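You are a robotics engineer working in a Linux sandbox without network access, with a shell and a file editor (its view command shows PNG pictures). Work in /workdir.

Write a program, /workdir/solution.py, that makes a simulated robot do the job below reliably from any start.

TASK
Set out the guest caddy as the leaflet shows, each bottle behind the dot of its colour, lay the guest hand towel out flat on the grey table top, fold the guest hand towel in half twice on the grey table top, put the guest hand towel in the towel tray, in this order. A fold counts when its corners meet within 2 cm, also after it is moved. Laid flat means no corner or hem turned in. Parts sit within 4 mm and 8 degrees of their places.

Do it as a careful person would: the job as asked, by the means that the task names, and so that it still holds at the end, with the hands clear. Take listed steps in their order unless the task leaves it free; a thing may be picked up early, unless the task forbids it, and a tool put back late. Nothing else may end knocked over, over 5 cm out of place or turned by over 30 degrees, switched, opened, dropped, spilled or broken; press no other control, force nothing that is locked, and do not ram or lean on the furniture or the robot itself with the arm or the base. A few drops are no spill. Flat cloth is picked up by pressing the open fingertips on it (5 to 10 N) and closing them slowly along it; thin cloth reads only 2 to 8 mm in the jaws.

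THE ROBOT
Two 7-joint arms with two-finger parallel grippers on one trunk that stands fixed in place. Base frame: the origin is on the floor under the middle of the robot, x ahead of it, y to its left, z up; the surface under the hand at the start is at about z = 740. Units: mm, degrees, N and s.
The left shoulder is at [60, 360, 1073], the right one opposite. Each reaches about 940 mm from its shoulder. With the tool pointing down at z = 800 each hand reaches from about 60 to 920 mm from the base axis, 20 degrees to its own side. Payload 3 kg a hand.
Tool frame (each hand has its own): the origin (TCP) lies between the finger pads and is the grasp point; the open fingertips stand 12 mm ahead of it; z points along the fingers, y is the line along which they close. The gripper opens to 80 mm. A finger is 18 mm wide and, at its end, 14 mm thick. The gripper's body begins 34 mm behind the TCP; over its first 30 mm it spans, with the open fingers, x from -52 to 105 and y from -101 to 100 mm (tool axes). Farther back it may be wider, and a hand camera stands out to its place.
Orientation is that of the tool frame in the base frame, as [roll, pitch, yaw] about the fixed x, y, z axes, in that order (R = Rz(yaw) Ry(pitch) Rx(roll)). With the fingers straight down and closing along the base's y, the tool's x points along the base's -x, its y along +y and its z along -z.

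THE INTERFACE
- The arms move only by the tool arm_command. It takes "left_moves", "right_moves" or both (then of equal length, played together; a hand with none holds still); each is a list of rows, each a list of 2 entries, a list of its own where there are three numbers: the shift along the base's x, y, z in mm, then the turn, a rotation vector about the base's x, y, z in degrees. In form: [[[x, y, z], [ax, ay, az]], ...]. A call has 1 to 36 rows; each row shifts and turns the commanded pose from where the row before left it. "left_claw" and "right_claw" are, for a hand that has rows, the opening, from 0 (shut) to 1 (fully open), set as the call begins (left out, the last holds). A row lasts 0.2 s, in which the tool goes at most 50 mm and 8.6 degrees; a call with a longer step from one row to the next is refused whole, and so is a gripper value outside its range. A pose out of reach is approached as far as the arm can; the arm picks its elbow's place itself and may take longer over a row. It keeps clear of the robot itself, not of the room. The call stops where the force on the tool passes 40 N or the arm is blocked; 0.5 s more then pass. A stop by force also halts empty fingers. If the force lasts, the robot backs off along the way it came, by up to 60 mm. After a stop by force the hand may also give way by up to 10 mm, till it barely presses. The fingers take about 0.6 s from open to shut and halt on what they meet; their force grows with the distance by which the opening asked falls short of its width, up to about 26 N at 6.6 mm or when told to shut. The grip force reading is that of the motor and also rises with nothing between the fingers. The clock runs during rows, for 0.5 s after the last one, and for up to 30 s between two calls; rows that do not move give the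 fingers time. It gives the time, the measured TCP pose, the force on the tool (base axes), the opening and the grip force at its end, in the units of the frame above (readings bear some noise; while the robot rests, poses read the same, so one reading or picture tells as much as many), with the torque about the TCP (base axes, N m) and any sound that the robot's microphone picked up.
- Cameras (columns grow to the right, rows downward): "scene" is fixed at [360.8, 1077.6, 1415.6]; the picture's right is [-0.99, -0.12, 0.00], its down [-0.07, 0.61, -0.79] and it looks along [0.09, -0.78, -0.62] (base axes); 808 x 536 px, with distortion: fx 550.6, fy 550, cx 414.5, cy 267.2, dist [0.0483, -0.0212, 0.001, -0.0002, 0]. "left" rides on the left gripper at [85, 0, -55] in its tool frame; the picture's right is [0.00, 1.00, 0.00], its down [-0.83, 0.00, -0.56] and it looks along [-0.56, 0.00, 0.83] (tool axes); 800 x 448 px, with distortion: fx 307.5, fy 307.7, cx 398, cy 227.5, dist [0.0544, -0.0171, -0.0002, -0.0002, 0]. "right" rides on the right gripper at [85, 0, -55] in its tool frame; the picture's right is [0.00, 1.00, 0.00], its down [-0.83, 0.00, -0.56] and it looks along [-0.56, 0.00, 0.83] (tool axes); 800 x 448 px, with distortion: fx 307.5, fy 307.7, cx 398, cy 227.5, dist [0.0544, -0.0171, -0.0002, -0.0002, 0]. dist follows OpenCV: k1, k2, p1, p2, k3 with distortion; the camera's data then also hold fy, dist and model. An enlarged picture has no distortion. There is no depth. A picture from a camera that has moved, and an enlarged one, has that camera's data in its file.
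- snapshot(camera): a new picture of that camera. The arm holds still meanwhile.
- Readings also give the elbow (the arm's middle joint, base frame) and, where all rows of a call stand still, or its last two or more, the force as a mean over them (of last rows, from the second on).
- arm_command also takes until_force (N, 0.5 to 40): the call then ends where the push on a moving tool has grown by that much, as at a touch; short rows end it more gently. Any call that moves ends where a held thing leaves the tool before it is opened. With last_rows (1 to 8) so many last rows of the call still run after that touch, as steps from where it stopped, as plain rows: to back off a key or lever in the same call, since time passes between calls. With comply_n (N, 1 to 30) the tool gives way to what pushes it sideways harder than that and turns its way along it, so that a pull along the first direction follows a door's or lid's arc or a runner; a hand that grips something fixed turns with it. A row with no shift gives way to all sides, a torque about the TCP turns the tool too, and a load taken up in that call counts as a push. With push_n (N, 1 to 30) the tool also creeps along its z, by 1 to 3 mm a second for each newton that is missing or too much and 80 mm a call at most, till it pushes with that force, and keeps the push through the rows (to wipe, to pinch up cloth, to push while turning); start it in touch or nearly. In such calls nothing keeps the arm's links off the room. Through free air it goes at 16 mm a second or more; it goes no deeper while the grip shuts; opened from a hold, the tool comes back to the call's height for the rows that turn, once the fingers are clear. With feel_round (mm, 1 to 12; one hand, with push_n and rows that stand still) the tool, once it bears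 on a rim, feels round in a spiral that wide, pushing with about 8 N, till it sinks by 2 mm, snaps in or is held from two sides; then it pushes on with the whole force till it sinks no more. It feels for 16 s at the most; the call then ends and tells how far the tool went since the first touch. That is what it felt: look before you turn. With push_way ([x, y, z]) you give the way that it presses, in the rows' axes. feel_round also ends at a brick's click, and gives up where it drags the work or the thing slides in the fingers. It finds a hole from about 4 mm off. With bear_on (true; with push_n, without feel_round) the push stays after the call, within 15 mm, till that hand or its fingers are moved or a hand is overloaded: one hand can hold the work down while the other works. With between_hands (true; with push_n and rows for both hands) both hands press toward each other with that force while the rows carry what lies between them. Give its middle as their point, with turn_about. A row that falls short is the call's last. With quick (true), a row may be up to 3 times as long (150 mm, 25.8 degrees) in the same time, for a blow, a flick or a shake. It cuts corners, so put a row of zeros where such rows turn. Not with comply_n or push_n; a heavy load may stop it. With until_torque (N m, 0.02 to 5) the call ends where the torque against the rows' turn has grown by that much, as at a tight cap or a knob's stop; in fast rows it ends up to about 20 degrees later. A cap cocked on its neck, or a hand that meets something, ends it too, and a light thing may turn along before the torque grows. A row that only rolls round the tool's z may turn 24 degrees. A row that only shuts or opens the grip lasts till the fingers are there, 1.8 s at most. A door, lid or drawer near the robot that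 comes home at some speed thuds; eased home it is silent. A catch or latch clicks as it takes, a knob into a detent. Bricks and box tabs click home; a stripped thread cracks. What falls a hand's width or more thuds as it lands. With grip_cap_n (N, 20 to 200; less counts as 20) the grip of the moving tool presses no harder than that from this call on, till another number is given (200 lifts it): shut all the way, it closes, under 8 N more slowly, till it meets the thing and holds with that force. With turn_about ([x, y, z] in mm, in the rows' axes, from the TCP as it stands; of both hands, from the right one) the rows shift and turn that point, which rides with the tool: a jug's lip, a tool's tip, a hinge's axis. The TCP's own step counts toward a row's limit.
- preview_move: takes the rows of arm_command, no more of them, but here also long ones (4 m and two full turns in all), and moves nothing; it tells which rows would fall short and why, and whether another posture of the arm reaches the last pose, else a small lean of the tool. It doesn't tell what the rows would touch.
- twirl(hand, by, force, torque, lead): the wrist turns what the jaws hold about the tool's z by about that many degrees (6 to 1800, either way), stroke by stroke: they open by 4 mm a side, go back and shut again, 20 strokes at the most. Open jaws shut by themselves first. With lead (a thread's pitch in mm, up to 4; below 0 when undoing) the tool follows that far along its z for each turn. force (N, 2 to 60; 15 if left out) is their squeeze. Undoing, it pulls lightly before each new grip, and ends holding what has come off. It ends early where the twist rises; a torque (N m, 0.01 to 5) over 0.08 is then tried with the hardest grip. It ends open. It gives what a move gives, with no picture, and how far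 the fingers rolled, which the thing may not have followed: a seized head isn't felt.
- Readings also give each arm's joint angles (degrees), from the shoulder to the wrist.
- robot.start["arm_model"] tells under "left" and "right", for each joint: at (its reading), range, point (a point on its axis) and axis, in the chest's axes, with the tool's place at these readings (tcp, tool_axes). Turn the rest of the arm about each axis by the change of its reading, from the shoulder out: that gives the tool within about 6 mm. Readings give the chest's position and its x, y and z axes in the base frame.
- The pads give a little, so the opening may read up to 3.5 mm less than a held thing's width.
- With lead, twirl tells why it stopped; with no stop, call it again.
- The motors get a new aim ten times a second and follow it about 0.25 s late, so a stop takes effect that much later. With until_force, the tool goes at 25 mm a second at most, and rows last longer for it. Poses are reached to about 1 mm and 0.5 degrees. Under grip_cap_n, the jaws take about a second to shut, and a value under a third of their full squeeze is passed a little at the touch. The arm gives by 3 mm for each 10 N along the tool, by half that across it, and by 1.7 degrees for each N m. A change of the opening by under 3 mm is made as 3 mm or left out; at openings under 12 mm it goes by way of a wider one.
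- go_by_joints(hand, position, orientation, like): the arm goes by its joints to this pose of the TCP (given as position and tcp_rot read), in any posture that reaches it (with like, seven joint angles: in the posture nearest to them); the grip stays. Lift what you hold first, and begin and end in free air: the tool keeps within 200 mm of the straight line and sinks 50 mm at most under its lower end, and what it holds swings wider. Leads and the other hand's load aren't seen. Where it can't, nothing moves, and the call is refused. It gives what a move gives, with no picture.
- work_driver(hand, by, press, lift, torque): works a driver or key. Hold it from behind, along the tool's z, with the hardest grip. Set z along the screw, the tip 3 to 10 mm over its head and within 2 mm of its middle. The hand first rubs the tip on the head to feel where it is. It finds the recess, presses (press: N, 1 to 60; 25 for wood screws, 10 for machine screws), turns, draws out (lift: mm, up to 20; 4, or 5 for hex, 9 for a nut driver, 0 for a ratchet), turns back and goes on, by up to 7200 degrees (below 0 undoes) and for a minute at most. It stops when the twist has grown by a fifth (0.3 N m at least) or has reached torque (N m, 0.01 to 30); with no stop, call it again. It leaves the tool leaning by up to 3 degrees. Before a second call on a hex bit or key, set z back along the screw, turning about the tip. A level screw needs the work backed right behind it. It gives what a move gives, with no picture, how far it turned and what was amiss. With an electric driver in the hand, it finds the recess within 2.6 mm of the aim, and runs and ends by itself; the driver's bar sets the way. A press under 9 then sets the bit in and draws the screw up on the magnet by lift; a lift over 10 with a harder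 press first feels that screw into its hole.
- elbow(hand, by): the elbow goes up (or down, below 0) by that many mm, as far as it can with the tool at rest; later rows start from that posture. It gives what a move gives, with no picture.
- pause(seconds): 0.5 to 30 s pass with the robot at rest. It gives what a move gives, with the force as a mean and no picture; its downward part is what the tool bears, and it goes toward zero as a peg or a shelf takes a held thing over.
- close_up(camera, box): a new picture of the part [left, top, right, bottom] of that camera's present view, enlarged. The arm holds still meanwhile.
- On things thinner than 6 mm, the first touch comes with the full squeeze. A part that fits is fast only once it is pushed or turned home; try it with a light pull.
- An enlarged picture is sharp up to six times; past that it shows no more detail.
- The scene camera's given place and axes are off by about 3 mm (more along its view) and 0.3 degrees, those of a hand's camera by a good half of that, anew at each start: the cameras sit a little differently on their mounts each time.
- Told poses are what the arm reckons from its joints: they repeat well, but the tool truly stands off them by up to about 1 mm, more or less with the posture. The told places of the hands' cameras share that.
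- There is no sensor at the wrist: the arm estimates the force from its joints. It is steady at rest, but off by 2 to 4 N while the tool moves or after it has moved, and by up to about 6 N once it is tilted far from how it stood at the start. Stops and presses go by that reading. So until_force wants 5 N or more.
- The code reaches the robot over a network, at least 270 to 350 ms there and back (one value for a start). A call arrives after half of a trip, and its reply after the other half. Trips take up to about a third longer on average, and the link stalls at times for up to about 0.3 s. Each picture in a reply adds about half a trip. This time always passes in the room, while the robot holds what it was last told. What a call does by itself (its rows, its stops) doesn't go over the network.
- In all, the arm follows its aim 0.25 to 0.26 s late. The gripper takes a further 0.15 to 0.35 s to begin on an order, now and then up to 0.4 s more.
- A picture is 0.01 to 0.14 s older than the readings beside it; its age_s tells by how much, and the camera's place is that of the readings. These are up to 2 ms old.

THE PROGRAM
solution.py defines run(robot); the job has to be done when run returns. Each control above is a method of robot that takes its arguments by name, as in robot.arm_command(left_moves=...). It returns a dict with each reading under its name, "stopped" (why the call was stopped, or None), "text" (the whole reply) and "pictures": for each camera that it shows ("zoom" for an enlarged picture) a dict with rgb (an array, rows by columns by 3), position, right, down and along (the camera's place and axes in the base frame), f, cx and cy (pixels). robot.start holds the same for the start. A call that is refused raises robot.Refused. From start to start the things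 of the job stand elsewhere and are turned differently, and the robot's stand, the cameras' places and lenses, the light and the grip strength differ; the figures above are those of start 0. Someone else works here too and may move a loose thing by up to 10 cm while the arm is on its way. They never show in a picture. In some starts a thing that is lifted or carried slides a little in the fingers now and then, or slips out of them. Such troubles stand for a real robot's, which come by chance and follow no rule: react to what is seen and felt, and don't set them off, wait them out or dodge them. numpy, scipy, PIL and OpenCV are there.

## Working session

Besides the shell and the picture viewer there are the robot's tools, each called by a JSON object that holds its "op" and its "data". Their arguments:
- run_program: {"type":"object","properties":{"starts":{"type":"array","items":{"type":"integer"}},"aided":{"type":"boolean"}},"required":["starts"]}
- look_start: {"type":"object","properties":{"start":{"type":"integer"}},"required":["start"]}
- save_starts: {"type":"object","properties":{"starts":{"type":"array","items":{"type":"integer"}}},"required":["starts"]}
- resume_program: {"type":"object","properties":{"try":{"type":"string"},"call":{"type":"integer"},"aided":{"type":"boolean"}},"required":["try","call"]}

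Start 0 reads:
t: 0.0
left_position: [444.4, 276.2, 1019.1]
left_tcp_rot: [180.0, -0.1, 179.9]
left_contact_force: [0.0, 0.0, 0.0]
left_moment: [0.0, 0.0, 0.0]
left_finger_gap: 80.0
left_grip_force: 0.0
left_joint angles: [5.6, -23.3, 6.7, 150.9, 3.4, 52.4, 9.6]
left_elbow: [8.9, 354.9, 1395.9]
right_position: [408.2, -44.2, 1062.8]
right_tcp_rot: [180.0, 0.0, -180.0]
right_contact_force: [0.0, 0.0, 0.0]
right_moment: [0.0, 0.0, 0.0]
right_finger_gap: 80.0
right_grip_force: 0.1
right_joint angles: [36.4, -12.7, 5.6, 134.0, 1.4, 58.6, 41.1]
right_elbow: [64.0, -347.1, 1398.9]
chest position: [0.0, -0.0, 1072.9]
chest axes: [[1.0, 0.0, 0.0], [0.0, 1.0, 0.0], [0.0, 0.0, 1.0]]
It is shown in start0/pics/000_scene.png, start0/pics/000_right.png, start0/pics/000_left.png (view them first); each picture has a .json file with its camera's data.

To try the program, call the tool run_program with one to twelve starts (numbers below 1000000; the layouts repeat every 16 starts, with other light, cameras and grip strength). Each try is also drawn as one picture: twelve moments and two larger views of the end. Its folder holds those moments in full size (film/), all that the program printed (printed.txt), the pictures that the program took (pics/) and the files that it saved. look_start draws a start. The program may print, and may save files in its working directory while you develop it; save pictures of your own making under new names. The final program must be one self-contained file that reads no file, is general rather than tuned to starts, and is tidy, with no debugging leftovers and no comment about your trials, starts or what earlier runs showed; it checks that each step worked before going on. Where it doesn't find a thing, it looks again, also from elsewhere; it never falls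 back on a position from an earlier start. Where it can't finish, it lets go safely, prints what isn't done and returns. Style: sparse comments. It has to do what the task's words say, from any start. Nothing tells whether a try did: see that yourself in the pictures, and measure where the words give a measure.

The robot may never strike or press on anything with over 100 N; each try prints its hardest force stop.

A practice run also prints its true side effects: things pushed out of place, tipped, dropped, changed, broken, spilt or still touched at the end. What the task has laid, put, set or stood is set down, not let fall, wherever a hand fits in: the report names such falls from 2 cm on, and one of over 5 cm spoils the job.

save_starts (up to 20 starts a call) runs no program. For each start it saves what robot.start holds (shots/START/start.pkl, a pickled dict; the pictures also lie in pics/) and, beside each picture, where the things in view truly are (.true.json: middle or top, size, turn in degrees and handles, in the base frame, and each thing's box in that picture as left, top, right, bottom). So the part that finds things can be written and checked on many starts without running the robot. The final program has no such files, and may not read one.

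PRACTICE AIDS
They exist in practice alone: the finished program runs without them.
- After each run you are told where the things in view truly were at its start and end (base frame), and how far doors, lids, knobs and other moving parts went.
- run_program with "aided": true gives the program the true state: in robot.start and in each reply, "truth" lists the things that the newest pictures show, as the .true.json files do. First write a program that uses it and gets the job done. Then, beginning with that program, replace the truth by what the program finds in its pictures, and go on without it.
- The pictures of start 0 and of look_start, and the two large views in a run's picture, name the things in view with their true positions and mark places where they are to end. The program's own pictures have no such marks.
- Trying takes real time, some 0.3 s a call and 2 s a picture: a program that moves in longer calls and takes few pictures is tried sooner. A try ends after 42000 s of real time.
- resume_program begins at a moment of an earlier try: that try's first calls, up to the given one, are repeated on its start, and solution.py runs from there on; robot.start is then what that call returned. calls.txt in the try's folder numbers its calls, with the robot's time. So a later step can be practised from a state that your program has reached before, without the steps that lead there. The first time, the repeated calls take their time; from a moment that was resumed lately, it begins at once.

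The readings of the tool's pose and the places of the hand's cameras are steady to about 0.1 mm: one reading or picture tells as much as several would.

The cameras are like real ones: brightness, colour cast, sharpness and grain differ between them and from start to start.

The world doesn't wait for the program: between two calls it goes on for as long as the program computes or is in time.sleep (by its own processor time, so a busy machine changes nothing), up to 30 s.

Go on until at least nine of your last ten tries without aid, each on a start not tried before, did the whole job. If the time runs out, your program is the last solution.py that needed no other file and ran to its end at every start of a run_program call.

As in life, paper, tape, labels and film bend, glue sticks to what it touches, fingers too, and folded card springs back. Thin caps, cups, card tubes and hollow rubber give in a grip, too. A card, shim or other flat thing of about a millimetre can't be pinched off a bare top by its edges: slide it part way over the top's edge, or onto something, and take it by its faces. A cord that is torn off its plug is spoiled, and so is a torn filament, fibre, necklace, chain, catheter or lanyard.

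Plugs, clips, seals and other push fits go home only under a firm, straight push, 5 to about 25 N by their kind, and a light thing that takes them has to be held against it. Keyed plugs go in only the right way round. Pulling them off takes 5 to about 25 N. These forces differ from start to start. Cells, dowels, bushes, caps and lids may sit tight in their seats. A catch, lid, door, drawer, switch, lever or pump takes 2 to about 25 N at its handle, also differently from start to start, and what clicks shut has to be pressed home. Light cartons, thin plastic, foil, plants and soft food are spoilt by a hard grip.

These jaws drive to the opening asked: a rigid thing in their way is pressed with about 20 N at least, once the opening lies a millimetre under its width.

```bash
cd /workdir; ls -laR . | head -50; cat start0/pics/*.json; nproc; free -g; python3 -V
```

```text
.:
total 16
drwxr-xr-x  4 agent agent 4096 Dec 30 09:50 .
drwxr-xr-x 22 root  root  4096 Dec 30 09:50 ..
drwxr-xr-x  2 agent agent 4096 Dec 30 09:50 pics
drwxr-xr-x  3 agent agent 4096 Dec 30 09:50 start0

./pics:
total 8
drwxr-xr-x 2 agent agent 4096 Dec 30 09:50 .
drwxr-xr-x 4 agent agent 4096 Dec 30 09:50 ..

./start0:
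total 12
drwxr-xr-x 3 agent agent 4096 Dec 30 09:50 .
drwxr-xr-x 4 agent agent 4096 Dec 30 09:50 ..
drwxr-xr-x 2 agent agent 4096 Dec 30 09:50 pics

./start0/pics:
total 1492
drwxr-xr-x 2 agent agent   4096 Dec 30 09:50 .
drwxr-xr-x 3 agent agent   4096 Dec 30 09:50 ..
-rw-r--r-- 1 agent agent    274 Jan  1  1970 000_left.json
-rw-r--r-- 1 agent agent 513895 Jan  1  1970 000_left.png
-rw-r--r-- 1 agent agent    274 Jan  1  1970 000_right.json
-rw-r--r-- 1 agent agent 459731 Jan  1  1970 000_right.png
-rw-r--r-- 1 agent agent    276 Jan  1  1970 000_scene.json
-rw-r--r-- 1 agent agent 524424 Jan  1  1970 000_scene.png
{"position": [358.6, 276.7, 1074.2], "right": [0.0004, 1.0, -0.0012], "down": [0.8283, 0.0003, 0.5603], "along": [0.5603, -0.0012, -0.8283], "f": 307.5, "cx": 398.0, "cy": 227.5, "fy": 307.7, "dist": [0.0544, -0.0171, -0.0002, -0.0002, 0], "model": "radial", "age_s": 0.047}{"position": [322.1, -44.0, 1118.4], "right": [-0.0011, 1.0, -0.0019], "down": [0.8276, 0.002, 0.5614], "along": [0.5614, -0.0009, -0.8276], "f": 307.5, "cx": 398.0, "cy": 227.5, "fy": 307.7, "dist": [0.0544, -0.0171, -0.0002, -0.0002, 0], "model": "radial", "age_s": 0.041}{"position": [360.8, 1077.6, 1415.6], "right": [-0.9927, -0.1205, 0.0], "down": [-0.0745, 0.6139, -0.7859], "along": [0.0947, -0.7801, -0.6184], "f": 550.6, "cx": 414.5, "cy": 267.2, "fy": 550.0, "dist": [0.0483, -0.0212, 0.001, -0.0002, 0], "model": "radial", "age_s": 0.056}2
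               total        used        free      shared  buff/cache   available
Mem:               3           0           3           0           0           3
Swap:              0           0           0
Python 3.13.15
```

View /workdir/start0/pics/000_scene.png

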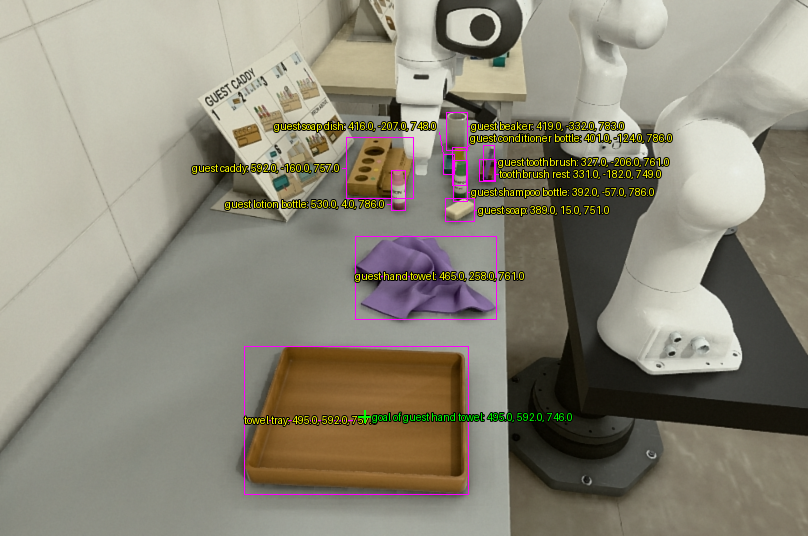

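View /workdir/start0/pics/000_right.png

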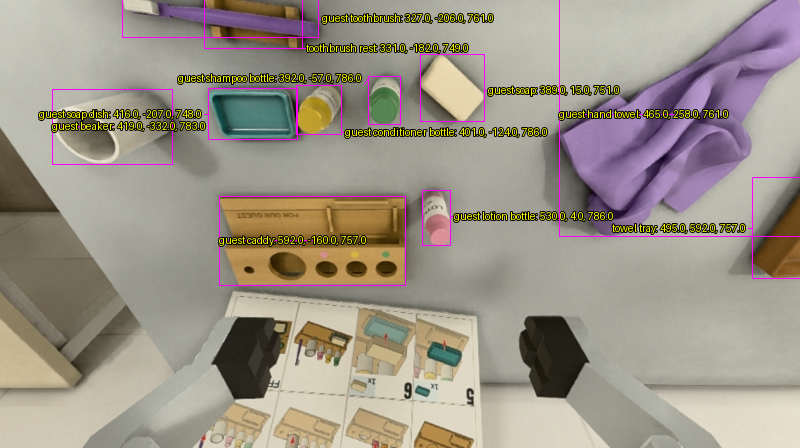

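View /workdir/start0/pics/000_left.png

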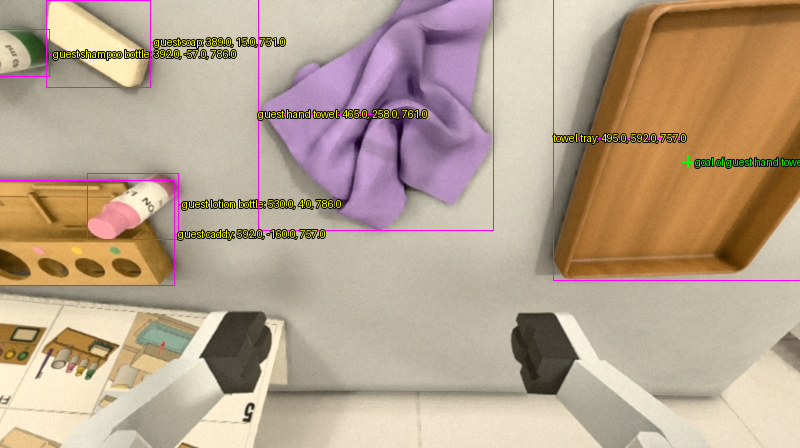

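{"op": "save_starts", "data": {"starts": [0,1,2,3,4,5,6,7,8,9,10,11,12,13,14,15]}}

```text
shots/0: start.pkl, pics/000_scene.true.json, pics/000_right.true.json, pics/000_left.true.json
shots/1: start.pkl, pics/000_scene.true.json, pics/000_right.true.json, pics/000_left.true.json
shots/2: start.pkl, pics/000_scene.true.json, pics/000_right.true.json, pics/000_left.true.json
shots/3: start.pkl, pics/000_scene.true.json, pics/000_right.true.json, pics/000_left.true.json
shots/4: start.pkl, pics/000_scene.true.json, pics/000_right.true.json, pics/000_left.true.json
shots/5: start.pkl, pics/000_scene.true.json, pics/000_right.true.json, pics/000_left.true.json
shots/6: start.pkl, pics/000_scene.true.json, pics/000_right.true.json, pics/000_left.true.json
shots/7: start.pkl, pics/000_scene.true.json, pics/000_right.true.json, pics/000_left.true.json
shots/8: start.pkl, pics/000_scene.true.json, pics/000_right.true.json, pics/000_left.true.json
shots/9: start.pkl, pics/000_scene.true.json, pics/000_right.true.json, pics/000_left.true.json
shots/10: start.pkl, pics/000_scene.true.json, pics/000_right.true.json, pics/000_left.true.json
shots/11: start.pkl, pics/000_scene.true.json, pics/000_right.true.json, pics/000_left.true.json
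shots/12: start.pkl, pics/000_scene.true.json, pics/000_right.true.json, pics/000_left.true.json
shots/13: start.pkl, pics/000_scene.true.json, pics/000_right.true.json, pics/000_left.true.json
shots/14: start.pkl, pics/000_scene.true.json, pics/000_right.true.json, pics/000_left.true.json
shots/15: start.pkl, pics/000_scene.true.json, pics/000_right.true.json, pics/000_left.true.json
```

```bash
cd /workdir; ls -R shots/0; cat shots/0/pics/000_scene.true.json; python3 -c "
import pickle
d=pickle.load(open('shots/0/start.pkl','rb'))
for k,v in d.items():
    if k=='pictures':
        for c,p in v.items(): print(c,{a:(b if a!='rgb' else b.shape) for a,b in p.items()})
    else: print(k,':',v)
"; pip list 2>/dev/null
```

```text
shots/0:
pics
start.pkl

shots/0/pics:
000_left.json
000_left.png
000_left.true.json
000_right.json
000_right.png
000_right.true.json
000_scene.json
000_scene.png
000_scene.true.json
{"time_s": 0.0, "things": [{"name": "guest shampoo bottle", "centre": [392.0, -57.0, 786.0], "size": [30.0, 30.0, 92.0], "yaw": -105.0, "tilt": 0, "foot_top_z": [740.0, 832.0], "box": [453, 160, 467, 201]}, {"name": "guest conditioner bottle", "centre": [401.0, -124.0, 786.0], "size": [30.0, 30.0, 92.0], "yaw": -81.0, "tilt": 0, "foot_top_z": [740.0, 832.0], "box": [452, 147, 466, 185]}, {"name": "guest lotion bottle", "centre": [530.0, 4.0, 786.0], "size": [30.0, 30.0, 92.0], "yaw": 49.0, "tilt": 0, "foot_top_z": [740.0, 832.0], "box": [391, 170, 405, 210]}, {"name": "guest beaker", "centre": [419.0, -332.0, 783.0], "size": [52.0, 52.0, 85.0], "yaw": 76.0, "tilt": 0, "foot_top_z": [740.0, 825.0], "box": [446, 112, 467, 150]}, {"name": "guest soap dish", "centre": [416.0, -207.0, 748.0], "size": [84.0, 50.0, 16.0], "yaw": -90.0, "tilt": 0, "foot_top_z": [740.0, 756.0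], "box": [443, 154, 454, 174]}, {"name": "guest soap", "centre": [389.0, 15.0, 751.0], "size": [66.0, 36.0, 22.0], "yaw": -128.0, "tilt": 0, "foot_top_z": [740.0, 762.0], "box": [445, 198, 474, 221]}, {"name": "guest toothbrush", "centre": [327.0, -206.0, 761.0], "size": [18.0, 12.0, 168.0], "yaw": -6.0, "tilt": 90, "foot_top_z": [751.0, 771.0], "box": [483, 145, 494, 180]}, {"name": "guest hand towel", "centre": [465.0, 258.0, 761.0], "corners": [[436.0, 146.0, 758.0], [581.0, 245.0, 743.0], [485.0, 374.0, 745.0], [307.0, 329.0, 744.0]], "top_z": 809.0, "own_corners": [[486.0, 194.0, 743.0], [562.0, 260.0, 743.0], [552.0, 345.0, 743.0], [307.0, 329.0, 744.0]], "lies_open": 0.29, "box": [355, 236, 496, 319]}, {"name": "grey table top", "top": [638.0, 200.0, 740.0], "size": [1400.0, 680.0], "yaw": -90.0}, {"name": "towel tray", "top": [495.0, 592.0, 746.0], "size": [206.0, 276.0], "yaw": -86.0}, {"name": "toothbrush rest", "centre": [331.0, -182.0, 749.0], "size": [80.0, 32.0, 18.0], "yaw": -96.0, "tilt": 0, "foot_top_z": [740.0, 758.0], "box": [479, 159, 495, 181]}, {"name": "guest caddy", "centre": [592.0, -160.0, 757.0], "size": [250.0, 134.0, 34.0], "yaw": -90.0, "tilt": 0, "foot_top_z": [740.0, 774.0], "box": [346, 137, 413, 198]}, {"name": "towel tray", "centre": [495.0, 592.0, 757.0], "size": [220.0, 290.0, 35.0], "yaw": -86.0, "tilt": 0, "foot_top_z": [740.0, 775.0], "box": [244, 346, 468, 494]}]}stopped : None
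text : t: 0.0
left_position: [444.4, 276.2, 1019.1]
left_tcp_rot: [180.0, -0.1, 179.9]
left_contact_force: [0.0, 0.0, 0.0]
left_moment: [0.0, 0.0, 0.0]
left_finger_gap: 80.0
left_grip_force: 0.0
left_joint angles: [5.6, -23.3, 6.7, 150.9, 3.4, 52.4, 9.6]
left_elbow: [8.9, 354.9, 1395.9]
right_position: [408.2, -44.2, 1062.8]
right_tcp_rot: [180.0, 0.0, -180.0]
right_contact_force: [0.0, 0.0, 0.0]
right_moment: [0.0, 0.0, 0.0]
right_finger_gap: 80.0
right_grip_force: 0.1
right_joint angles: [36.4, -12.7, 5.6, 134.0, 1.4, 58.6, 41.1]
right_elbow: [64.0, -347.1, 1398.9]
chest position: [0.0, -0.0, 1072.9]
chest axes: [[1.0, 0.0, 0.0], [0.0, 1.0, 0.0], [0.0, 0.0, 1.0]]
t : 0.0
left_position : [444.4, 276.2, 1019.1]
left_tcp_rot : [180.0, -0.1, 179.9]
left_contact_force : [0.0, 0.0, 0.0]
left_moment : [0.0, 0.0, 0.0]
left_finger_gap : 80.0
left_grip_force : 0.0
left_joint angles : [5.6, -23.3, 6.7, 150.9, 3.4, 52.4, 9.6]
left_elbow : [8.9, 354.9, 1395.9]
right_position : [408.2, -44.2, 1062.8]
right_tcp_rot : [180.0, 0.0, -180.0]
right_contact_force : [0.0, 0.0, 0.0]
right_moment : [0.0, 0.0, 0.0]
right_finger_gap : 80.0
right_grip_force : 0.1
right_joint angles : [36.4, -12.7, 5.6, 134.0, 1.4, 58.6, 41.1]
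right_elbow : [64.0, -347.1, 1398.9]
chest position : [0.0, -0.0, 1072.9]
chest axes : [[1.0, 0.0, 0.0], [0.0, 1.0, 0.0], [0.0, 0.0, 1.0]]
scene {'position': array([ 360.8, 1077.6, 1415.6]), 'right': array([-0.9927, -0.1205,  0.    ]), 'down': array([-0.0745,  0.6139, -0.7859]), 'along': array([ 0.0947, -0.7801, -0.6184]), 'f': 550.6, 'cx': 414.5, 'cy': 267.2, 'fy': 550.0, 'dist': array([ 0.0483, -0.0212,  0.001 , -0.0002,  0.    ]), 'model': 'radial', 'age_s': 0.056, 'rgb': (536, 808, 3)}
right {'position': array([ 322.1,  -44. , 1118.4]), 'right': array([-0.0011,  1.    , -0.0019]), 'down': array([0.8276, 0.002 , 0.5614]), 'along': array([ 0.5614, -0.0009, -0.8276]), 'f': 307.5, 'cx': 398.0, 'cy': 227.5, 'fy': 307.7, 'dist': array([ 0.0544, -0.0171, -0.0002, -0.0002,  0.    ]), 'model': 'radial', 'age_s': 0.041, 'rgb': (448, 800, 3)}
left {'position': array([ 358.6,  276.7, 1074.2]), 'right': array([ 4.0e-04,  1.0e+00, -1.2e-03]), 'down': array([8.283e-01, 3.000e-04, 5.603e-01]), 'along': array([ 0.5603, -0.0012, -0.8283]), 'f': 307.5, 'cx': 398.0, 'cy': 227.5, 'fy': 307.7, 'dist': array([ 0.0544, -0.0171, -0.0002, -0.0002,  0.    ]), 'model': 'radial', 'age_s': 0.047, 'rgb': (448, 800, 3)}
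arm_model : {'left': {'at': [5.56, -23.31, 6.71, 150.87, 3.35, 52.44, 9.57], 'range': [[-164.0, 164.0], [-99.0, 99.0], [-164.0, 164.0], [6.0, 174.0], [-164.0, 164.0], [-33.0, 179.0], [-209.0, 119.0]], 'point': [[60.0, 360.0, 0.0], [60.0, 360.0, 0.0], [-64.5, 372.1, 290.2], [9.5, 355.2, 322.6], [358.0, 290.9, 153.3], [358.0, 290.9, 153.3], [444.5, 276.1, 46.1]], 'axis': [[0.0, 0.0, -1.0], [0.0969, 0.9953, 0.0], [0.3939, -0.0384, -0.9183], [0.2031, 0.9781, 0.0463], [-0.7805, 0.1332, 0.6109], [0.1681, 0.9858, -0.0001], [0.0015, -0.0002, 1.0]], 'slides': [False, False, False, False, False, False, False], 'tcp': [444.4, 276.1, -53.9], 'tool_axes': [[-1.0, 0.0019, 0.0015], [0.0019, 1.0, 0.0002], [-0.0015, 0.0002, -1.0]]}, 'right': {'at': [36.37, -12.69, 5.6, 134.01, 1.44, 58.63, 41.1], 'range': [[-164.0, 164.0], [-99.0, 99.0], [-164.0, 164.0], [6.0, 174.0], [-164.0, 164.0], [-33.0, 179.0], [-209.0, 119.0]], 'point': [[60.0, -360.0, 0.0], [60.0, -360.0, 0.0], [4.1, -401.2, 308.3], [63.8, -347.2, 326.3], [341.9, -101.9, 196.8], [341.9, -101.9, 196.8], [408.2, -44.1, 89.8]], 'axis': [[0.0, 0.0, 1.0], [-0.5931, 0.8052, 0.0], [-0.1769, -0.1303, 0.9756], [-0.6669, 0.7448, -0.0215], [0.6435, 0.5612, -0.5206], [-0.6573, 0.7537, 0.0], [-0.0001, -0.0001, -1.0]], 'slides': [False, False, False, False, False, False, False], 'tcp': [408.2, -44.1, -10.2], 'tool_axes': [[-1.0, 0.0002, 0.0001], [0.0002, 1.0, -0.0001], [-0.0001, -0.0001, -1.0]]}}
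```

```bash
cd /workdir; mkdir -p dev; cat > dev/mont.py <<'E'
import sys,cv2,numpy as np
out=sys.argv[1]; cols=int(sys.argv[2]); sc=float(sys.argv[3]); fs=sys.argv[4:]
ims=[cv2.imread(f) for f in fs]
h=max(i.shape[0] for i in ims); w=max(i.shape[1] for i in ims)
rows=(len(ims)+cols-1)//cols
M=np.zeros((rows*h,cols*w,3),np.uint8)
for k,i in enumerate(ims):
    i=i.copy(); cv2.putText(i,'/'.join(fs[k].split('/')[-3:])[-36:],(5,20),0,0.6,(0,0,255),2)
    M[k//cols*h:k//cols*h+i.shape[0],k%cols*w:k%cols*w+i.shape[1]]=i
cv2.imwrite(out,cv2.resize(M,None,fx=sc,fy=sc,interpolation=cv2.INTER_AREA))
E
python3 dev/mont.py dev/a.png 3 0.8 shots/{0..8}/pics/000_scene.png; python3 dev/mont.py dev/b.png 3 0.8 shots/{9..15}/pics/000_scene.png
python3 - <<'E'
import json
for s in range(16):
    print('--',s)
    T={}
    for c in ['scene','left','right']:
        for t in json.load(open(f'shots/{s}/pics/000_{c}.true.json'))['things']:
            T[(t['name'],'top' in t)]=t
    for k,t in T.items():
        print('  ',{a:b for a,b in t.items() if a not in('box','foot_top_z','corners')}.values())
E
```

```text
-- 0
   dict_values(['guest shampoo bottle', [392.0, -57.0, 786.0], [30.0, 30.0, 92.0], -105.0, 0])
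   dict_values(['guest conditioner bottle', [401.0, -124.0, 786.0], [30.0, 30.0, 92.0], -81.0, 0])
   dict_values(['guest lotion bottle', [530.0, 4.0, 786.0], [30.0, 30.0, 92.0], 49.0, 0])
   dict_values(['guest beaker', [419.0, -332.0, 783.0], [52.0, 52.0, 85.0], 76.0, 0])
   dict_values(['guest soap dish', [416.0, -207.0, 748.0], [84.0, 50.0, 16.0], -90.0, 0])
   dict_values(['guest soap', [389.0, 15.0, 751.0], [66.0, 36.0, 22.0], -128.0, 0])
   dict_values(['guest toothbrush', [327.0, -206.0, 761.0], [18.0, 12.0, 168.0], -6.0, 90])
   dict_values(['guest hand towel', [465.0, 258.0, 761.0], 809.0, [[486.0, 194.0, 743.0], [562.0, 260.0, 743.0], [552.0, 345.0, 743.0], [307.0, 329.0, 744.0]], 0.29])
   dict_values(['grey table top', [638.0, 200.0, 740.0], [1400.0, 680.0], -90.0])
   dict_values(['towel tray', [495.0, 592.0, 746.0], [206.0, 276.0], -86.0])
   dict_values(['toothbrush rest', [331.0, -182.0, 749.0], [80.0, 32.0, 18.0], -96.0, 0])
   dict_values(['guest caddy', [592.0, -160.0, 757.0], [250.0, 134.0, 34.0], -90.0, 0])
   dict_values(['towel tray', [495.0, 592.0, 757.0], [220.0, 290.0, 35.0], -86.0, 0])
-- 1
   dict_values(['guest shampoo bottle', [536.0, -304.0, 786.0], [30.0, 30.0, 92.0], -77.0, 0])
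   dict_values(['guest conditioner bottle', [527.0, -399.0, 786.0], [30.0, 30.0, 92.0], -119.0, 0])
   dict_values(['guest lotion bottle', [709.0, -120.0, 786.0], [30.0, 30.0, 92.0], 60.0, 0])
   dict_values(['guest beaker', [669.0, -528.0, 783.0], [52.0, 52.0, 85.0], -93.0, 0])
   dict_values(['guest soap dish', [504.0, -160.0, 748.0], [84.0, 50.0, 16.0], -106.0, 0])
   dict_values(['guest soap', [586.0, -470.0, 751.0], [66.0, 36.0, 22.0], -98.0, 0])
   dict_values(['guest toothbrush', [471.0, -354.0, 761.0], [18.0, 12.0, 168.0], 4.0, 90])
   dict_values(['guest hand towel', [665.0, 56.0, 762.0], 819.0, [[708.0, -6.0, 743.0], [769.0, 61.0, 743.0], [714.0, 187.0, 743.0], [489.0, 79.0, 751.0]], 0.32])
   dict_values(['grey table top', [738.0, 0.0, 740.0], [1400.0, 680.0], -90.0])
   dict_values(['towel tray', [702.0, 367.0, 746.0], [206.0, 276.0], -100.0])
   dict_values(['toothbrush rest', [470.0, -330.0, 749.0], [80.0, 32.0, 18.0], -86.0, 0])
   dict_values(['towel tray', [702.0, 367.0, 757.0], [220.0, 290.0, 35.0], -100.0, 0])
   dict_values(['guest caddy', [692.0, -360.0, 757.0], [250.0, 134.0, 34.0], -90.0, 0])
-- 2
   dict_values(['guest shampoo bottle', [456.0, -272.0, 786.0], [30.0, 30.0, 92.0], -75.0, 0])
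   dict_values(['guest conditioner bottle', [504.0, -356.0, 786.0], [30.0, 30.0, 92.0], -73.0, 0])
   dict_values(['guest lotion bottle', [627.0, -190.0, 786.0], [30.0, 30.0, 92.0], 150.0, 0])
   dict_values(['guest beaker', [405.0, -534.0, 783.0], [52.0, 52.0, 85.0], -145.0, 0])
   dict_values(['guest soap dish', [499.0, -125.0, 748.0], [84.0, 50.0, 16.0], 168.0, 0])
   dict_values(['guest soap', [524.0, -474.0, 751.0], [66.0, 36.0, 22.0], 98.0, 0])
   dict_values(['guest toothbrush', [399.0, -397.0, 761.0], [18.0, 12.0, 168.0], 2.0, 90])
   dict_values(['guest hand towel', [534.0, -11.0, 763.0], 814.0, [[572.0, -74.0, 743.0], [634.0, 4.0, 743.0], [595.0, 107.0, 743.0], [361.0, 25.0, 748.0]], 0.31])
   dict_values(['grey table top', [688.0, 0.0, 740.0], [1400.0, 680.0], -90.0])
   dict_values(['towel tray', [576.0, 376.0, 746.0], [206.0, 276.0], -85.0])
   dict_values(['guest caddy', [642.0, -360.0, 757.0], [250.0, 134.0, 34.0], -90.0, 0])
   dict_values(['toothbrush rest', [400.0, -373.0, 749.0], [80.0, 32.0, 18.0], -88.0, 0])
   dict_values(['towel tray', [576.0, 376.0, 757.0], [220.0, 290.0, 35.0], -85.0, 0])
   dict_values(['caddy leaflet', [857.0, -412.0, 873.0], [420.0, 193.0, 265.0], -87.0, 0])
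-- 3
   dict_values(['guest shampoo bottle', [403.0, -168.0, 786.0], [30.0, 30.0, 92.0], -92.0, 0])
   dict_values(['guest conditioner bottle', [491.0, -310.0, 786.0], [30.0, 30.0, 92.0], -75.0, 0])
   dict_values(['guest lotion bottle', [489.0, -104.0, 786.0], [30.0, 30.0, 92.0], 80.0, 0])
   dict_values(['guest beaker', [482.0, -374.0, 783.0], [52.0, 52.0, 85.0], 179.0, 0])
   dict_values(['guest soap dish', [374.0, -439.0, 748.0], [84.0, 50.0, 16.0], 0.0, 0])
   dict_values(['guest soap', [457.0, -239.0, 751.0], [66.0, 36.0, 22.0], -39.0, 0])
   dict_values(['guest toothbrush', [331.0, -274.0, 761.0], [18.0, 12.0, 168.0], -35.0, 90])
   dict_values(['guest hand towel', [467.0, 102.0, 761.0], 807.0, [[466.0, 32.0, 743.0], [560.0, 66.0, 743.0], [583.0, 159.0, 743.0], [339.0, 221.0, 748.0]], 0.3])
   dict_values(['grey table top', [638.0, 100.0, 740.0], [1400.0, 680.0], -90.0])
   dict_values(['towel tray', [488.0, 505.0, 746.0], [206.0, 276.0], -81.0])
   dict_values(['guest caddy', [592.0, -260.0, 757.0], [250.0, 134.0, 34.0], -90.0, 0])
   dict_values(['caddy leaflet', [802.0, -173.0, 873.0], [420.0, 193.0, 265.0], -92.0, 0])
   dict_values(['toothbrush rest', [345.0, -255.0, 749.0], [80.0, 32.0, 18.0], -125.0, 0])
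   dict_values(['towel tray', [488.0, 505.0, 757.0], [220.0, 290.0, 35.0], -81.0, 0])
-- 4
   dict_values(['guest shampoo bottle', [550.0, -338.0, 786.0], [30.0, 30.0, 92.0], 27.0, 0])
   dict_values(['guest conditioner bottle', [585.0, -401.0, 786.0], [30.0, 30.0, 92.0], -96.0, 0])
   dict_values(['guest lotion bottle', [581.0, -191.0, 786.0], [30.0, 30.0, 92.0], -83.0, 0])
   dict_values(['guest beaker', [630.0, -569.0, 783.0], [52.0, 52.0, 85.0], -133.0, 0])
   dict_values(['guest soap dish', [673.0, -110.0, 748.0], [84.0, 50.0, 16.0], -72.0, 0])
   dict_values(['guest soap', [519.0, -411.0, 751.0], [66.0, 36.0, 22.0], -126.0, 0])
   dict_values(['guest toothbrush', [468.0, -244.0, 761.0], [18.0, 12.0, 168.0], 3.0, 90])
   dict_values(['guest hand towel', [595.0, -6.0, 767.0], 820.0, [[601.0, -80.0, 743.0], [709.0, -117.0, 758.0], [673.0, -50.0, 778.0], [507.0, 121.0, 765.0]], 0.23])
   dict_values(['grey table top', [738.0, 0.0, 740.0], [1400.0, 680.0], -90.0])
   dict_values(['towel tray', [681.0, 419.0, 746.0], [206.0, 276.0], -72.0])
   dict_values(['toothbrush rest', [468.0, -220.0, 749.0], [80.0, 32.0, 18.0], -87.0, 0])
   dict_values(['guest caddy', [692.0, -360.0, 757.0], [250.0, 134.0, 34.0], -90.0, 0])
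   dict_values(['towel tray', [681.0, 419.0, 757.0], [220.0, 290.0, 35.0], -72.0, 0])
   dict_values(['caddy leaflet', [926.0, -359.0, 873.0], [420.0, 193.0, 265.0], -92.0, 0])
-- 5
   dict_values(['guest shampoo bottle', [492.0, -516.0, 786.0], [30.0, 30.0, 92.0], -79.0, 0])
   dict_values(['guest conditioner bottle', [552.0, -568.0, 786.0], [30.0, 30.0, 92.0], -55.0, 0])
   dict_values(['guest lotion bottle', [561.0, -480.0, 786.0], [30.0, 30.0, 92.0], -120.0, 0])
   dict_values(['guest beaker', [618.0, -748.0, 783.0], [52.0, 52.0, 85.0], 58.0, 0])
   dict_values(['guest soap dish', [461.0, -425.0, 748.0], [84.0, 50.0, 16.0], -48.0, 0])
   dict_values(['guest soap', [629.0, -357.0, 751.0], [66.0, 36.0, 22.0], -159.0, 0])
   dict_values(['guest toothbrush', [439.0, -574.0, 761.0], [18.0, 12.0, 168.0], 0.0, 90])
   dict_values(['guest hand towel', [586.0, -165.0, 762.0], 812.0, [[618.0, -229.0, 743.0], [684.0, -155.0, 743.0], [655.0, -57.0, 743.0], [412.0, -122.0, 750.0]], 0.31])
   dict_values(['grey table top', [738.0, -200.0, 740.0], [1400.0, 680.0], -90.0])
   dict_values(['towel tray', [592.0, 119.0, 746.0], [206.0, 276.0], -115.0])
   dict_values(['toothbrush rest', [440.0, -550.0, 749.0], [80.0, 32.0, 18.0], -90.0, 0])
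   dict_values(['towel tray', [592.0, 119.0, 757.0], [220.0, 290.0, 35.0], -115.0, 0])
-- 6
   dict_values(['guest shampoo bottle', [527.0, -347.0, 786.0], [30.0, 30.0, 92.0], -116.0, 0])
   dict_values(['guest conditioner bottle', [572.0, -422.0, 786.0], [30.0, 30.0, 92.0], -62.0, 0])
   dict_values(['guest lotion bottle', [544.0, -259.0, 786.0], [30.0, 30.0, 92.0], -116.0, 0])
   dict_values(['guest beaker', [485.0, -512.0, 783.0], [52.0, 52.0, 85.0], -132.0, 0])
   dict_values(['guest soap dish', [505.0, -194.0, 748.0], [84.0, 50.0, 16.0], -174.0, 0])
   dict_values(['guest soap', [613.0, -581.0, 751.0], [66.0, 36.0, 22.0], -149.0, 0])
   dict_values(['guest toothbrush', [460.0, -369.0, 761.0], [18.0, 12.0, 168.0], 8.0, 90])
   dict_values(['guest hand towel', [559.0, 25.0, 762.0], 809.0, [[569.0, -43.0, 743.0], [658.0, 7.0, 743.0], [660.0, 98.0, 743.0], [413.0, 118.0, 752.0]], 0.3])
   dict_values(['grey table top', [738.0, 0.0, 740.0], [1400.0, 680.0], -90.0])
   dict_values(['towel tray', [644.0, 352.0, 746.0], [206.0, 276.0], -68.0])
   dict_values(['toothbrush rest', [458.0, -345.0, 749.0], [80.0, 32.0, 18.0], -82.0, 0])
   dict_values(['guest caddy', [692.0, -360.0, 757.0], [250.0, 134.0, 34.0], -90.0, 0])
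   dict_values(['towel tray', [644.0, 352.0, 757.0], [220.0, 290.0, 35.0], -68.0, 0])
-- 7
   dict_values(['guest shampoo bottle', [518.0, -238.0, 786.0], [30.0, 30.0, 92.0], -74.0, 0])
   dict_values(['guest conditioner bottle', [457.0, -206.0, 786.0], [30.0, 30.0, 92.0], -107.0, 0])
   dict_values(['guest lotion bottle', [632.0, -84.0, 786.0], [30.0, 30.0, 92.0], -81.0, 0])
   dict_values(['guest beaker', [518.0, -423.0, 783.0], [52.0, 52.0, 85.0], -135.0, 0])
   dict_values(['guest soap dish', [443.0, -83.0, 748.0], [84.0, 50.0, 16.0], -19.0, 0])
   dict_values(['guest soap', [459.0, -317.0, 751.0], [66.0, 36.0, 22.0], -97.0, 0])
   dict_values(['guest toothbrush', [390.0, -254.0, 761.0], [18.0, 12.0, 168.0], 3.0, 90])
   dict_values(['guest hand towel', [560.0, 168.0, 761.0], 807.0, [[583.0, 101.0, 743.0], [658.0, 166.0, 743.0], [643.0, 267.0, 743.0], [399.0, 240.0, 750.0]], 0.31])
   dict_values(['grey table top', [688.0, 100.0, 740.0], [1400.0, 680.0], -90.0])
   dict_values(['towel tray', [634.0, 421.0, 746.0], [206.0, 276.0], -79.0])
   dict_values(['toothbrush rest', [390.0, -230.0, 749.0], [80.0, 32.0, 18.0], -87.0, 0])
   dict_values(['guest caddy', [642.0, -260.0, 757.0], [250.0, 134.0, 34.0], -90.0, 0])
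   dict_values(['towel tray', [634.0, 421.0, 757.0], [220.0, 290.0, 35.0], -79.0, 0])
   dict_values(['caddy leaflet', [878.0, -207.0, 873.0], [420.0, 193.0, 265.0], -90.0, 0])
-- 8
   dict_values(['guest shampoo bottle', [458.0, -277.0, 786.0], [30.0, 30.0, 92.0], -167.0, 0])
   dict_values(['guest conditioner bottle', [514.0, -324.0, 786.0], [30.0, 30.0, 92.0], -109.0, 0])
   dict_values(['guest lotion bottle', [515.0, -236.0, 786.0], [30.0, 30.0, 92.0], -18.0, 0])
   dict_values(['guest beaker', [502.0, -511.0, 783.0], [52.0, 52.0, 85.0], -84.0, 0])
   dict_values(['guest soap dish', [501.0, -132.0, 748.0], [84.0, 50.0, 16.0], 102.0, 0])
   dict_values(['guest soap', [500.0, -423.0, 751.0], [66.0, 36.0, 22.0], -83.0, 0])
   dict_values(['guest toothbrush', [395.0, -379.0, 761.0], [18.0, 12.0, 168.0], 1.0, 90])
   dict_values(['guest hand towel', [535.0, 144.0, 766.0], 815.0, [[567.0, 83.0, 743.0], [632.0, 150.0, 743.0], [606.0, 247.0, 773.0], [369.0, 194.0, 744.0]], 0.28])
   dict_values(['grey table top', [688.0, 50.0, 740.0], [1400.0, 680.0], -90.0])
   dict_values(['towel tray', [646.0, 365.0, 746.0], [206.0, 276.0], -64.0])
   dict_values(['guest caddy', [642.0, -310.0, 757.0], [250.0, 134.0, 34.0], -90.0, 0])
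   dict_values(['toothbrush rest', [396.0, -355.0, 749.0], [80.0, 32.0, 18.0], -89.0, 0])
   dict_values(['towel tray', [646.0, 365.0, 757.0], [220.0, 290.0, 35.0], -64.0, 0])
   dict_values(['caddy leaflet', [851.0, -211.0, 873.0], [420.0, 193.0, 265.0], -88.0, 0])
-- 9
   dict_values(['guest shampoo bottle', [537.0, -326.0, 786.0], [30.0, 30.0, 92.0], -88.0, 0])
   dict_values(['guest conditioner bottle', [518.0, -406.0, 786.0], [30.0, 30.0, 92.0], -104.0, 0])
   dict_values(['guest lotion bottle', [649.0, -196.0, 786.0], [30.0, 30.0, 92.0], -76.0, 0])
   dict_values(['guest beaker', [404.0, -519.0, 783.0], [52.0, 52.0, 85.0], -141.0, 0])
   dict_values(['guest soap dish', [461.0, -320.0, 748.0], [84.0, 50.0, 16.0], -79.0, 0])
   dict_values(['guest soap', [451.0, -432.0, 751.0], [66.0, 36.0, 22.0], -84.0, 0])
   dict_values(['guest toothbrush', [380.0, -380.0, 761.0], [18.0, 12.0, 168.0], -10.0, 90])
   dict_values(['guest hand towel', [541.0, -4.0, 762.0], 810.0, [[577.0, -67.0, 743.0], [646.0, 13.0, 743.0], [619.0, 90.0, 743.0], [368.0, 39.0, 750.0]], 0.31])
   dict_values(['grey table top', [688.0, 0.0, 740.0], [1400.0, 680.0], -90.0])
   dict_values(['towel tray', [629.0, 373.0, 746.0], [206.0, 276.0], -69.0])
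   dict_values(['guest caddy', [642.0, -360.0, 757.0], [250.0, 134.0, 34.0], -90.0, 0])
   dict_values(['toothbrush rest', [386.0, -357.0, 749.0], [80.0, 32.0, 18.0], -100.0, 0])
   dict_values(['towel tray', [629.0, 373.0, 757.0], [220.0, 290.0, 35.0], -69.0, 0])
   dict_values(['caddy leaflet', [885.0, -298.0, 873.0], [420.0, 193.0, 265.0], -94.0, 0])
-- 10
   dict_values(['guest shampoo bottle', [525.0, -312.0, 786.0], [30.0, 30.0, 92.0], -56.0, 0])
   dict_values(['guest conditioner bottle', [574.0, -410.0, 786.0], [30.0, 30.0, 92.0], -112.0, 0])
   dict_values(['guest lotion bottle', [462.0, -221.0, 786.0], [30.0, 30.0, 92.0], 67.0, 0])
   dict_values(['guest beaker', [473.0, -513.0, 783.0], [52.0, 52.0, 85.0], -128.0, 0])
   dict_values(['guest soap dish', [558.0, -151.0, 748.0], [84.0, 50.0, 16.0], 177.0, 0])
   dict_values(['guest soap', [648.0, -562.0, 751.0], [66.0, 36.0, 22.0], -40.0, 0])
   dict_values(['guest toothbrush', [443.0, -365.0, 761.0], [18.0, 12.0, 168.0], -14.0, 90])
   dict_values(['guest hand towel', [576.0, -14.0, 762.0], 811.0, [[592.0, -81.0, 743.0], [677.0, -26.0, 743.0], [666.0, 76.0, 743.0], [423.0, 66.0, 747.0]], 0.29])
   dict_values(['grey table top', [738.0, 0.0, 740.0], [1400.0, 680.0], -90.0])
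   dict_values(['towel tray', [710.0, 375.0, 746.0], [206.0, 276.0], -68.0])
   dict_values(['toothbrush rest', [450.0, -342.0, 749.0], [80.0, 32.0, 18.0], -104.0, 0])
   dict_values(['guest caddy', [692.0, -360.0, 757.0], [250.0, 134.0, 34.0], -90.0, 0])
   dict_values(['towel tray', [710.0, 375.0, 757.0], [220.0, 290.0, 35.0], -68.0, 0])
-- 11
   dict_values(['guest shampoo bottle', [463.0, -386.0, 786.0], [30.0, 30.0, 92.0], -68.0, 0])
   dict_values(['guest conditioner bottle', [537.0, -498.0, 786.0], [30.0, 30.0, 92.0], 90.0, 0])
   dict_values(['guest lotion bottle', [633.0, -244.0, 786.0], [30.0, 30.0, 92.0], -102.0, 0])
   dict_values(['guest beaker', [435.0, -598.0, 783.0], [52.0, 52.0, 85.0], -54.0, 0])
   dict_values(['guest soap dish', [478.0, -240.0, 748.0], [84.0, 50.0, 16.0], -113.0, 0])
   dict_values(['guest soap', [613.0, -631.0, 751.0], [66.0, 36.0, 22.0], 162.0, 0])
   dict_values(['guest toothbrush', [398.0, -417.0, 761.0], [18.0, 12.0, 168.0], -5.0, 90])
   dict_values(['guest hand towel', [600.0, -21.0, 762.0], 809.0, [[631.0, -82.0, 743.0], [697.0, -12.0, 743.0], [682.0, 71.0, 743.0], [441.0, 39.0, 752.0]], 0.29])
   dict_values(['grey table top', [688.0, -50.0, 740.0], [1400.0, 680.0], -90.0])
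   dict_values(['towel tray', [575.0, 299.0, 746.0], [206.0, 276.0], -113.0])
   dict_values(['guest caddy', [642.0, -410.0, 757.0], [250.0, 134.0, 34.0], -90.0, 0])
   dict_values(['toothbrush rest', [401.0, -393.0, 749.0], [80.0, 32.0, 18.0], -95.0, 0])
   dict_values(['towel tray', [575.0, 299.0, 757.0], [220.0, 290.0, 35.0], -113.0, 0])
   dict_values(['caddy leaflet', [870.0, -447.0, 873.0], [420.0, 193.0, 265.0], -94.0, 0])
-- 12
   dict_values(['guest shampoo bottle', [420.0, -263.0, 786.0], [30.0, 30.0, 92.0], 42.0, 0])
   dict_values(['guest conditioner bottle', [478.0, -254.0, 786.0], [30.0, 30.0, 92.0], -104.0, 0])
   dict_values(['guest lotion bottle', [578.0, -95.0, 786.0], [30.0, 30.0, 92.0], -59.0, 0])
   dict_values(['guest beaker', [452.0, -367.0, 783.0], [52.0, 52.0, 85.0], 167.0, 0])
   dict_values(['guest soap dish', [427.0, -493.0, 748.0], [84.0, 50.0, 16.0], 138.0, 0])
   dict_values(['guest soap', [363.0, -28.0, 751.0], [66.0, 36.0, 22.0], 154.0, 0])
   dict_values(['guest toothbrush', [329.0, -253.0, 761.0], [18.0, 12.0, 168.0], -23.0, 90])
   dict_values(['guest hand towel', [524.0, 149.0, 762.0], 811.0, [[556.0, 87.0, 743.0], [619.0, 161.0, 743.0], [591.0, 258.0, 743.0], [350.0, 191.0, 750.0]], 0.31])
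   dict_values(['grey table top', [638.0, 100.0, 740.0], [1400.0, 680.0], -90.0])
   dict_values(['towel tray', [583.0, 475.0, 746.0], [206.0, 276.0], -76.0])
   dict_values(['caddy leaflet', [795.0, -218.0, 873.0], [420.0, 193.0, 265.0], -83.0, 0])
   dict_values(['guest caddy', [592.0, -260.0, 757.0], [250.0, 134.0, 34.0], -90.0, 0])
   dict_values(['towel tray', [583.0, 475.0, 757.0], [220.0, 290.0, 35.0], -76.0, 0])
-- 13
   dict_values(['guest shampoo bottle', [350.0, -200.0, 786.0], [30.0, 30.0, 92.0], -107.0, 0])
   dict_values(['guest conditioner bottle', [384.0, -343.0, 786.0], [30.0, 30.0, 92.0], 98.0, 0])
   dict_values(['guest lotion bottle', [425.0, -22.0, 786.0], [30.0, 30.0, 92.0], -17.0, 0])
   dict_values(['guest beaker', [564.0, -435.0, 783.0], [52.0, 52.0, 85.0], 168.0, 0])
   dict_values(['guest soap dish', [242.0, -96.0, 748.0], [84.0, 50.0, 16.0], -101.0, 0])
   dict_values(['guest soap', [296.0, -398.0, 751.0], [66.0, 36.0, 22.0], -89.0, 0])
   dict_values(['guest toothbrush', [235.0, -243.0, 761.0], [18.0, 12.0, 168.0], 5.0, 90])
   dict_values(['guest hand towel', [417.0, 142.0, 761.0], 806.0, [[420.0, 74.0, 743.0], [514.0, 119.0, 743.0], [526.0, 203.0, 743.0], [281.0, 246.0, 749.0]], 0.31])
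   dict_values(['grey table top', [538.0, 100.0, 740.0], [1400.0, 680.0], -90.0])
   dict_values(['towel tray', [393.0, 394.0, 746.0], [206.0, 276.0], -75.0])
   dict_values(['guest caddy', [492.0, -260.0, 757.0], [250.0, 134.0, 34.0], -90.0, 0])
   dict_values(['caddy leaflet', [745.0, -130.0, 873.0], [420.0, 193.0, 265.0], -85.0, 0])
   dict_values(['towel tray', [393.0, 394.0, 757.0], [220.0, 290.0, 35.0], -75.0, 0])
   dict_values(['toothbrush rest', [235.0, -219.0, 749.0], [80.0, 32.0, 18.0], -85.0, 0])
-- 14
   dict_values(['guest shampoo bottle', [348.0, -100.0, 786.0], [30.0, 30.0, 92.0], -17.0, 0])
   dict_values(['guest conditioner bottle', [383.0, -300.0, 786.0], [30.0, 30.0, 92.0], -146.0, 0])
   dict_values(['guest lotion bottle', [438.0, -33.0, 786.0], [30.0, 30.0, 92.0], 175.0, 0])
   dict_values(['guest beaker', [305.0, -399.0, 783.0], [52.0, 52.0, 85.0], -75.0, 0])
   dict_values(['guest soap dish', [352.0, -14.0, 748.0], [84.0, 50.0, 16.0], -147.0, 0])
   dict_values(['guest soap', [342.0, -167.0, 751.0], [66.0, 36.0, 22.0], 94.0, 0])
   dict_values(['guest toothbrush', [287.0, -214.0, 761.0], [18.0, 12.0, 168.0], 0.0, 90])
   dict_values(['guest hand towel', [445.0, 213.0, 761.0], 806.0, [[448.0, 145.0, 743.0], [541.0, 188.0, 743.0], [555.0, 268.0, 743.0], [309.0, 320.0, 748.0]], 0.3])
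   dict_values(['grey table top', [588.0, 150.0, 740.0], [1400.0, 680.0], -90.0])
   dict_values(['towel tray', [449.0, 557.0, 746.0], [206.0, 276.0], -61.0])
   dict_values(['guest caddy', [542.0, -210.0, 757.0], [250.0, 134.0, 34.0], -90.0, 0])
   dict_values(['caddy leaflet', [765.0, -162.0, 873.0], [420.0, 193.0, 265.0], -89.0, 0])
   dict_values(['toothbrush rest', [288.0, -190.0, 749.0], [80.0, 32.0, 18.0], -90.0, 0])
   dict_values(['towel tray', [449.0, 557.0, 757.0], [220.0, 290.0, 35.0], -61.0, 0])
-- 15
   dict_values(['guest shampoo bottle', [452.0, -221.0, 786.0], [30.0, 30.0, 92.0], -100.0, 0])
   dict_values(['guest conditioner bottle', [542.0, -414.0, 786.0], [30.0, 30.0, 92.0], 167.0, 0])
   dict_values(['guest lotion bottle', [504.0, -252.0, 786.0], [30.0, 30.0, 92.0], -80.0, 0])
   dict_values(['guest beaker', [584.0, -557.0, 783.0], [52.0, 52.0, 85.0], -105.0, 0])
   dict_values(['guest soap dish', [418.0, -100.0, 748.0], [84.0, 50.0, 16.0], -96.0, 0])
   dict_values(['guest soap', [491.0, -342.0, 751.0], [66.0, 36.0, 22.0], 104.0, 0])
   dict_values(['guest toothbrush', [386.0, -341.0, 761.0], [18.0, 12.0, 168.0], -22.0, 90])
   dict_values(['guest hand towel', [552.0, 33.0, 762.0], 810.0, [[577.0, -32.0, 743.0], [651.0, 31.0, 743.0], [640.0, 127.0, 743.0], [397.0, 107.0, 745.0]], 0.28])
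   dict_values(['grey table top', [688.0, 50.0, 740.0], [1400.0, 680.0], -90.0])
   dict_values(['towel tray', [603.0, 386.0, 746.0], [206.0, 276.0], -61.0])
   dict_values(['guest caddy', [642.0, -310.0, 757.0], [250.0, 134.0, 34.0], -90.0, 0])
   dict_values(['toothbrush rest', [396.0, -319.0, 749.0], [80.0, 32.0, 18.0], -112.0, 0])
   dict_values(['caddy leaflet', [860.0, -284.0, 873.0], [420.0, 193.0, 265.0], -100.0, 0])
   dict_values(['towel tray', [603.0, 386.0, 757.0], [220.0, 290.0, 35.0], -61.0, 0])
```

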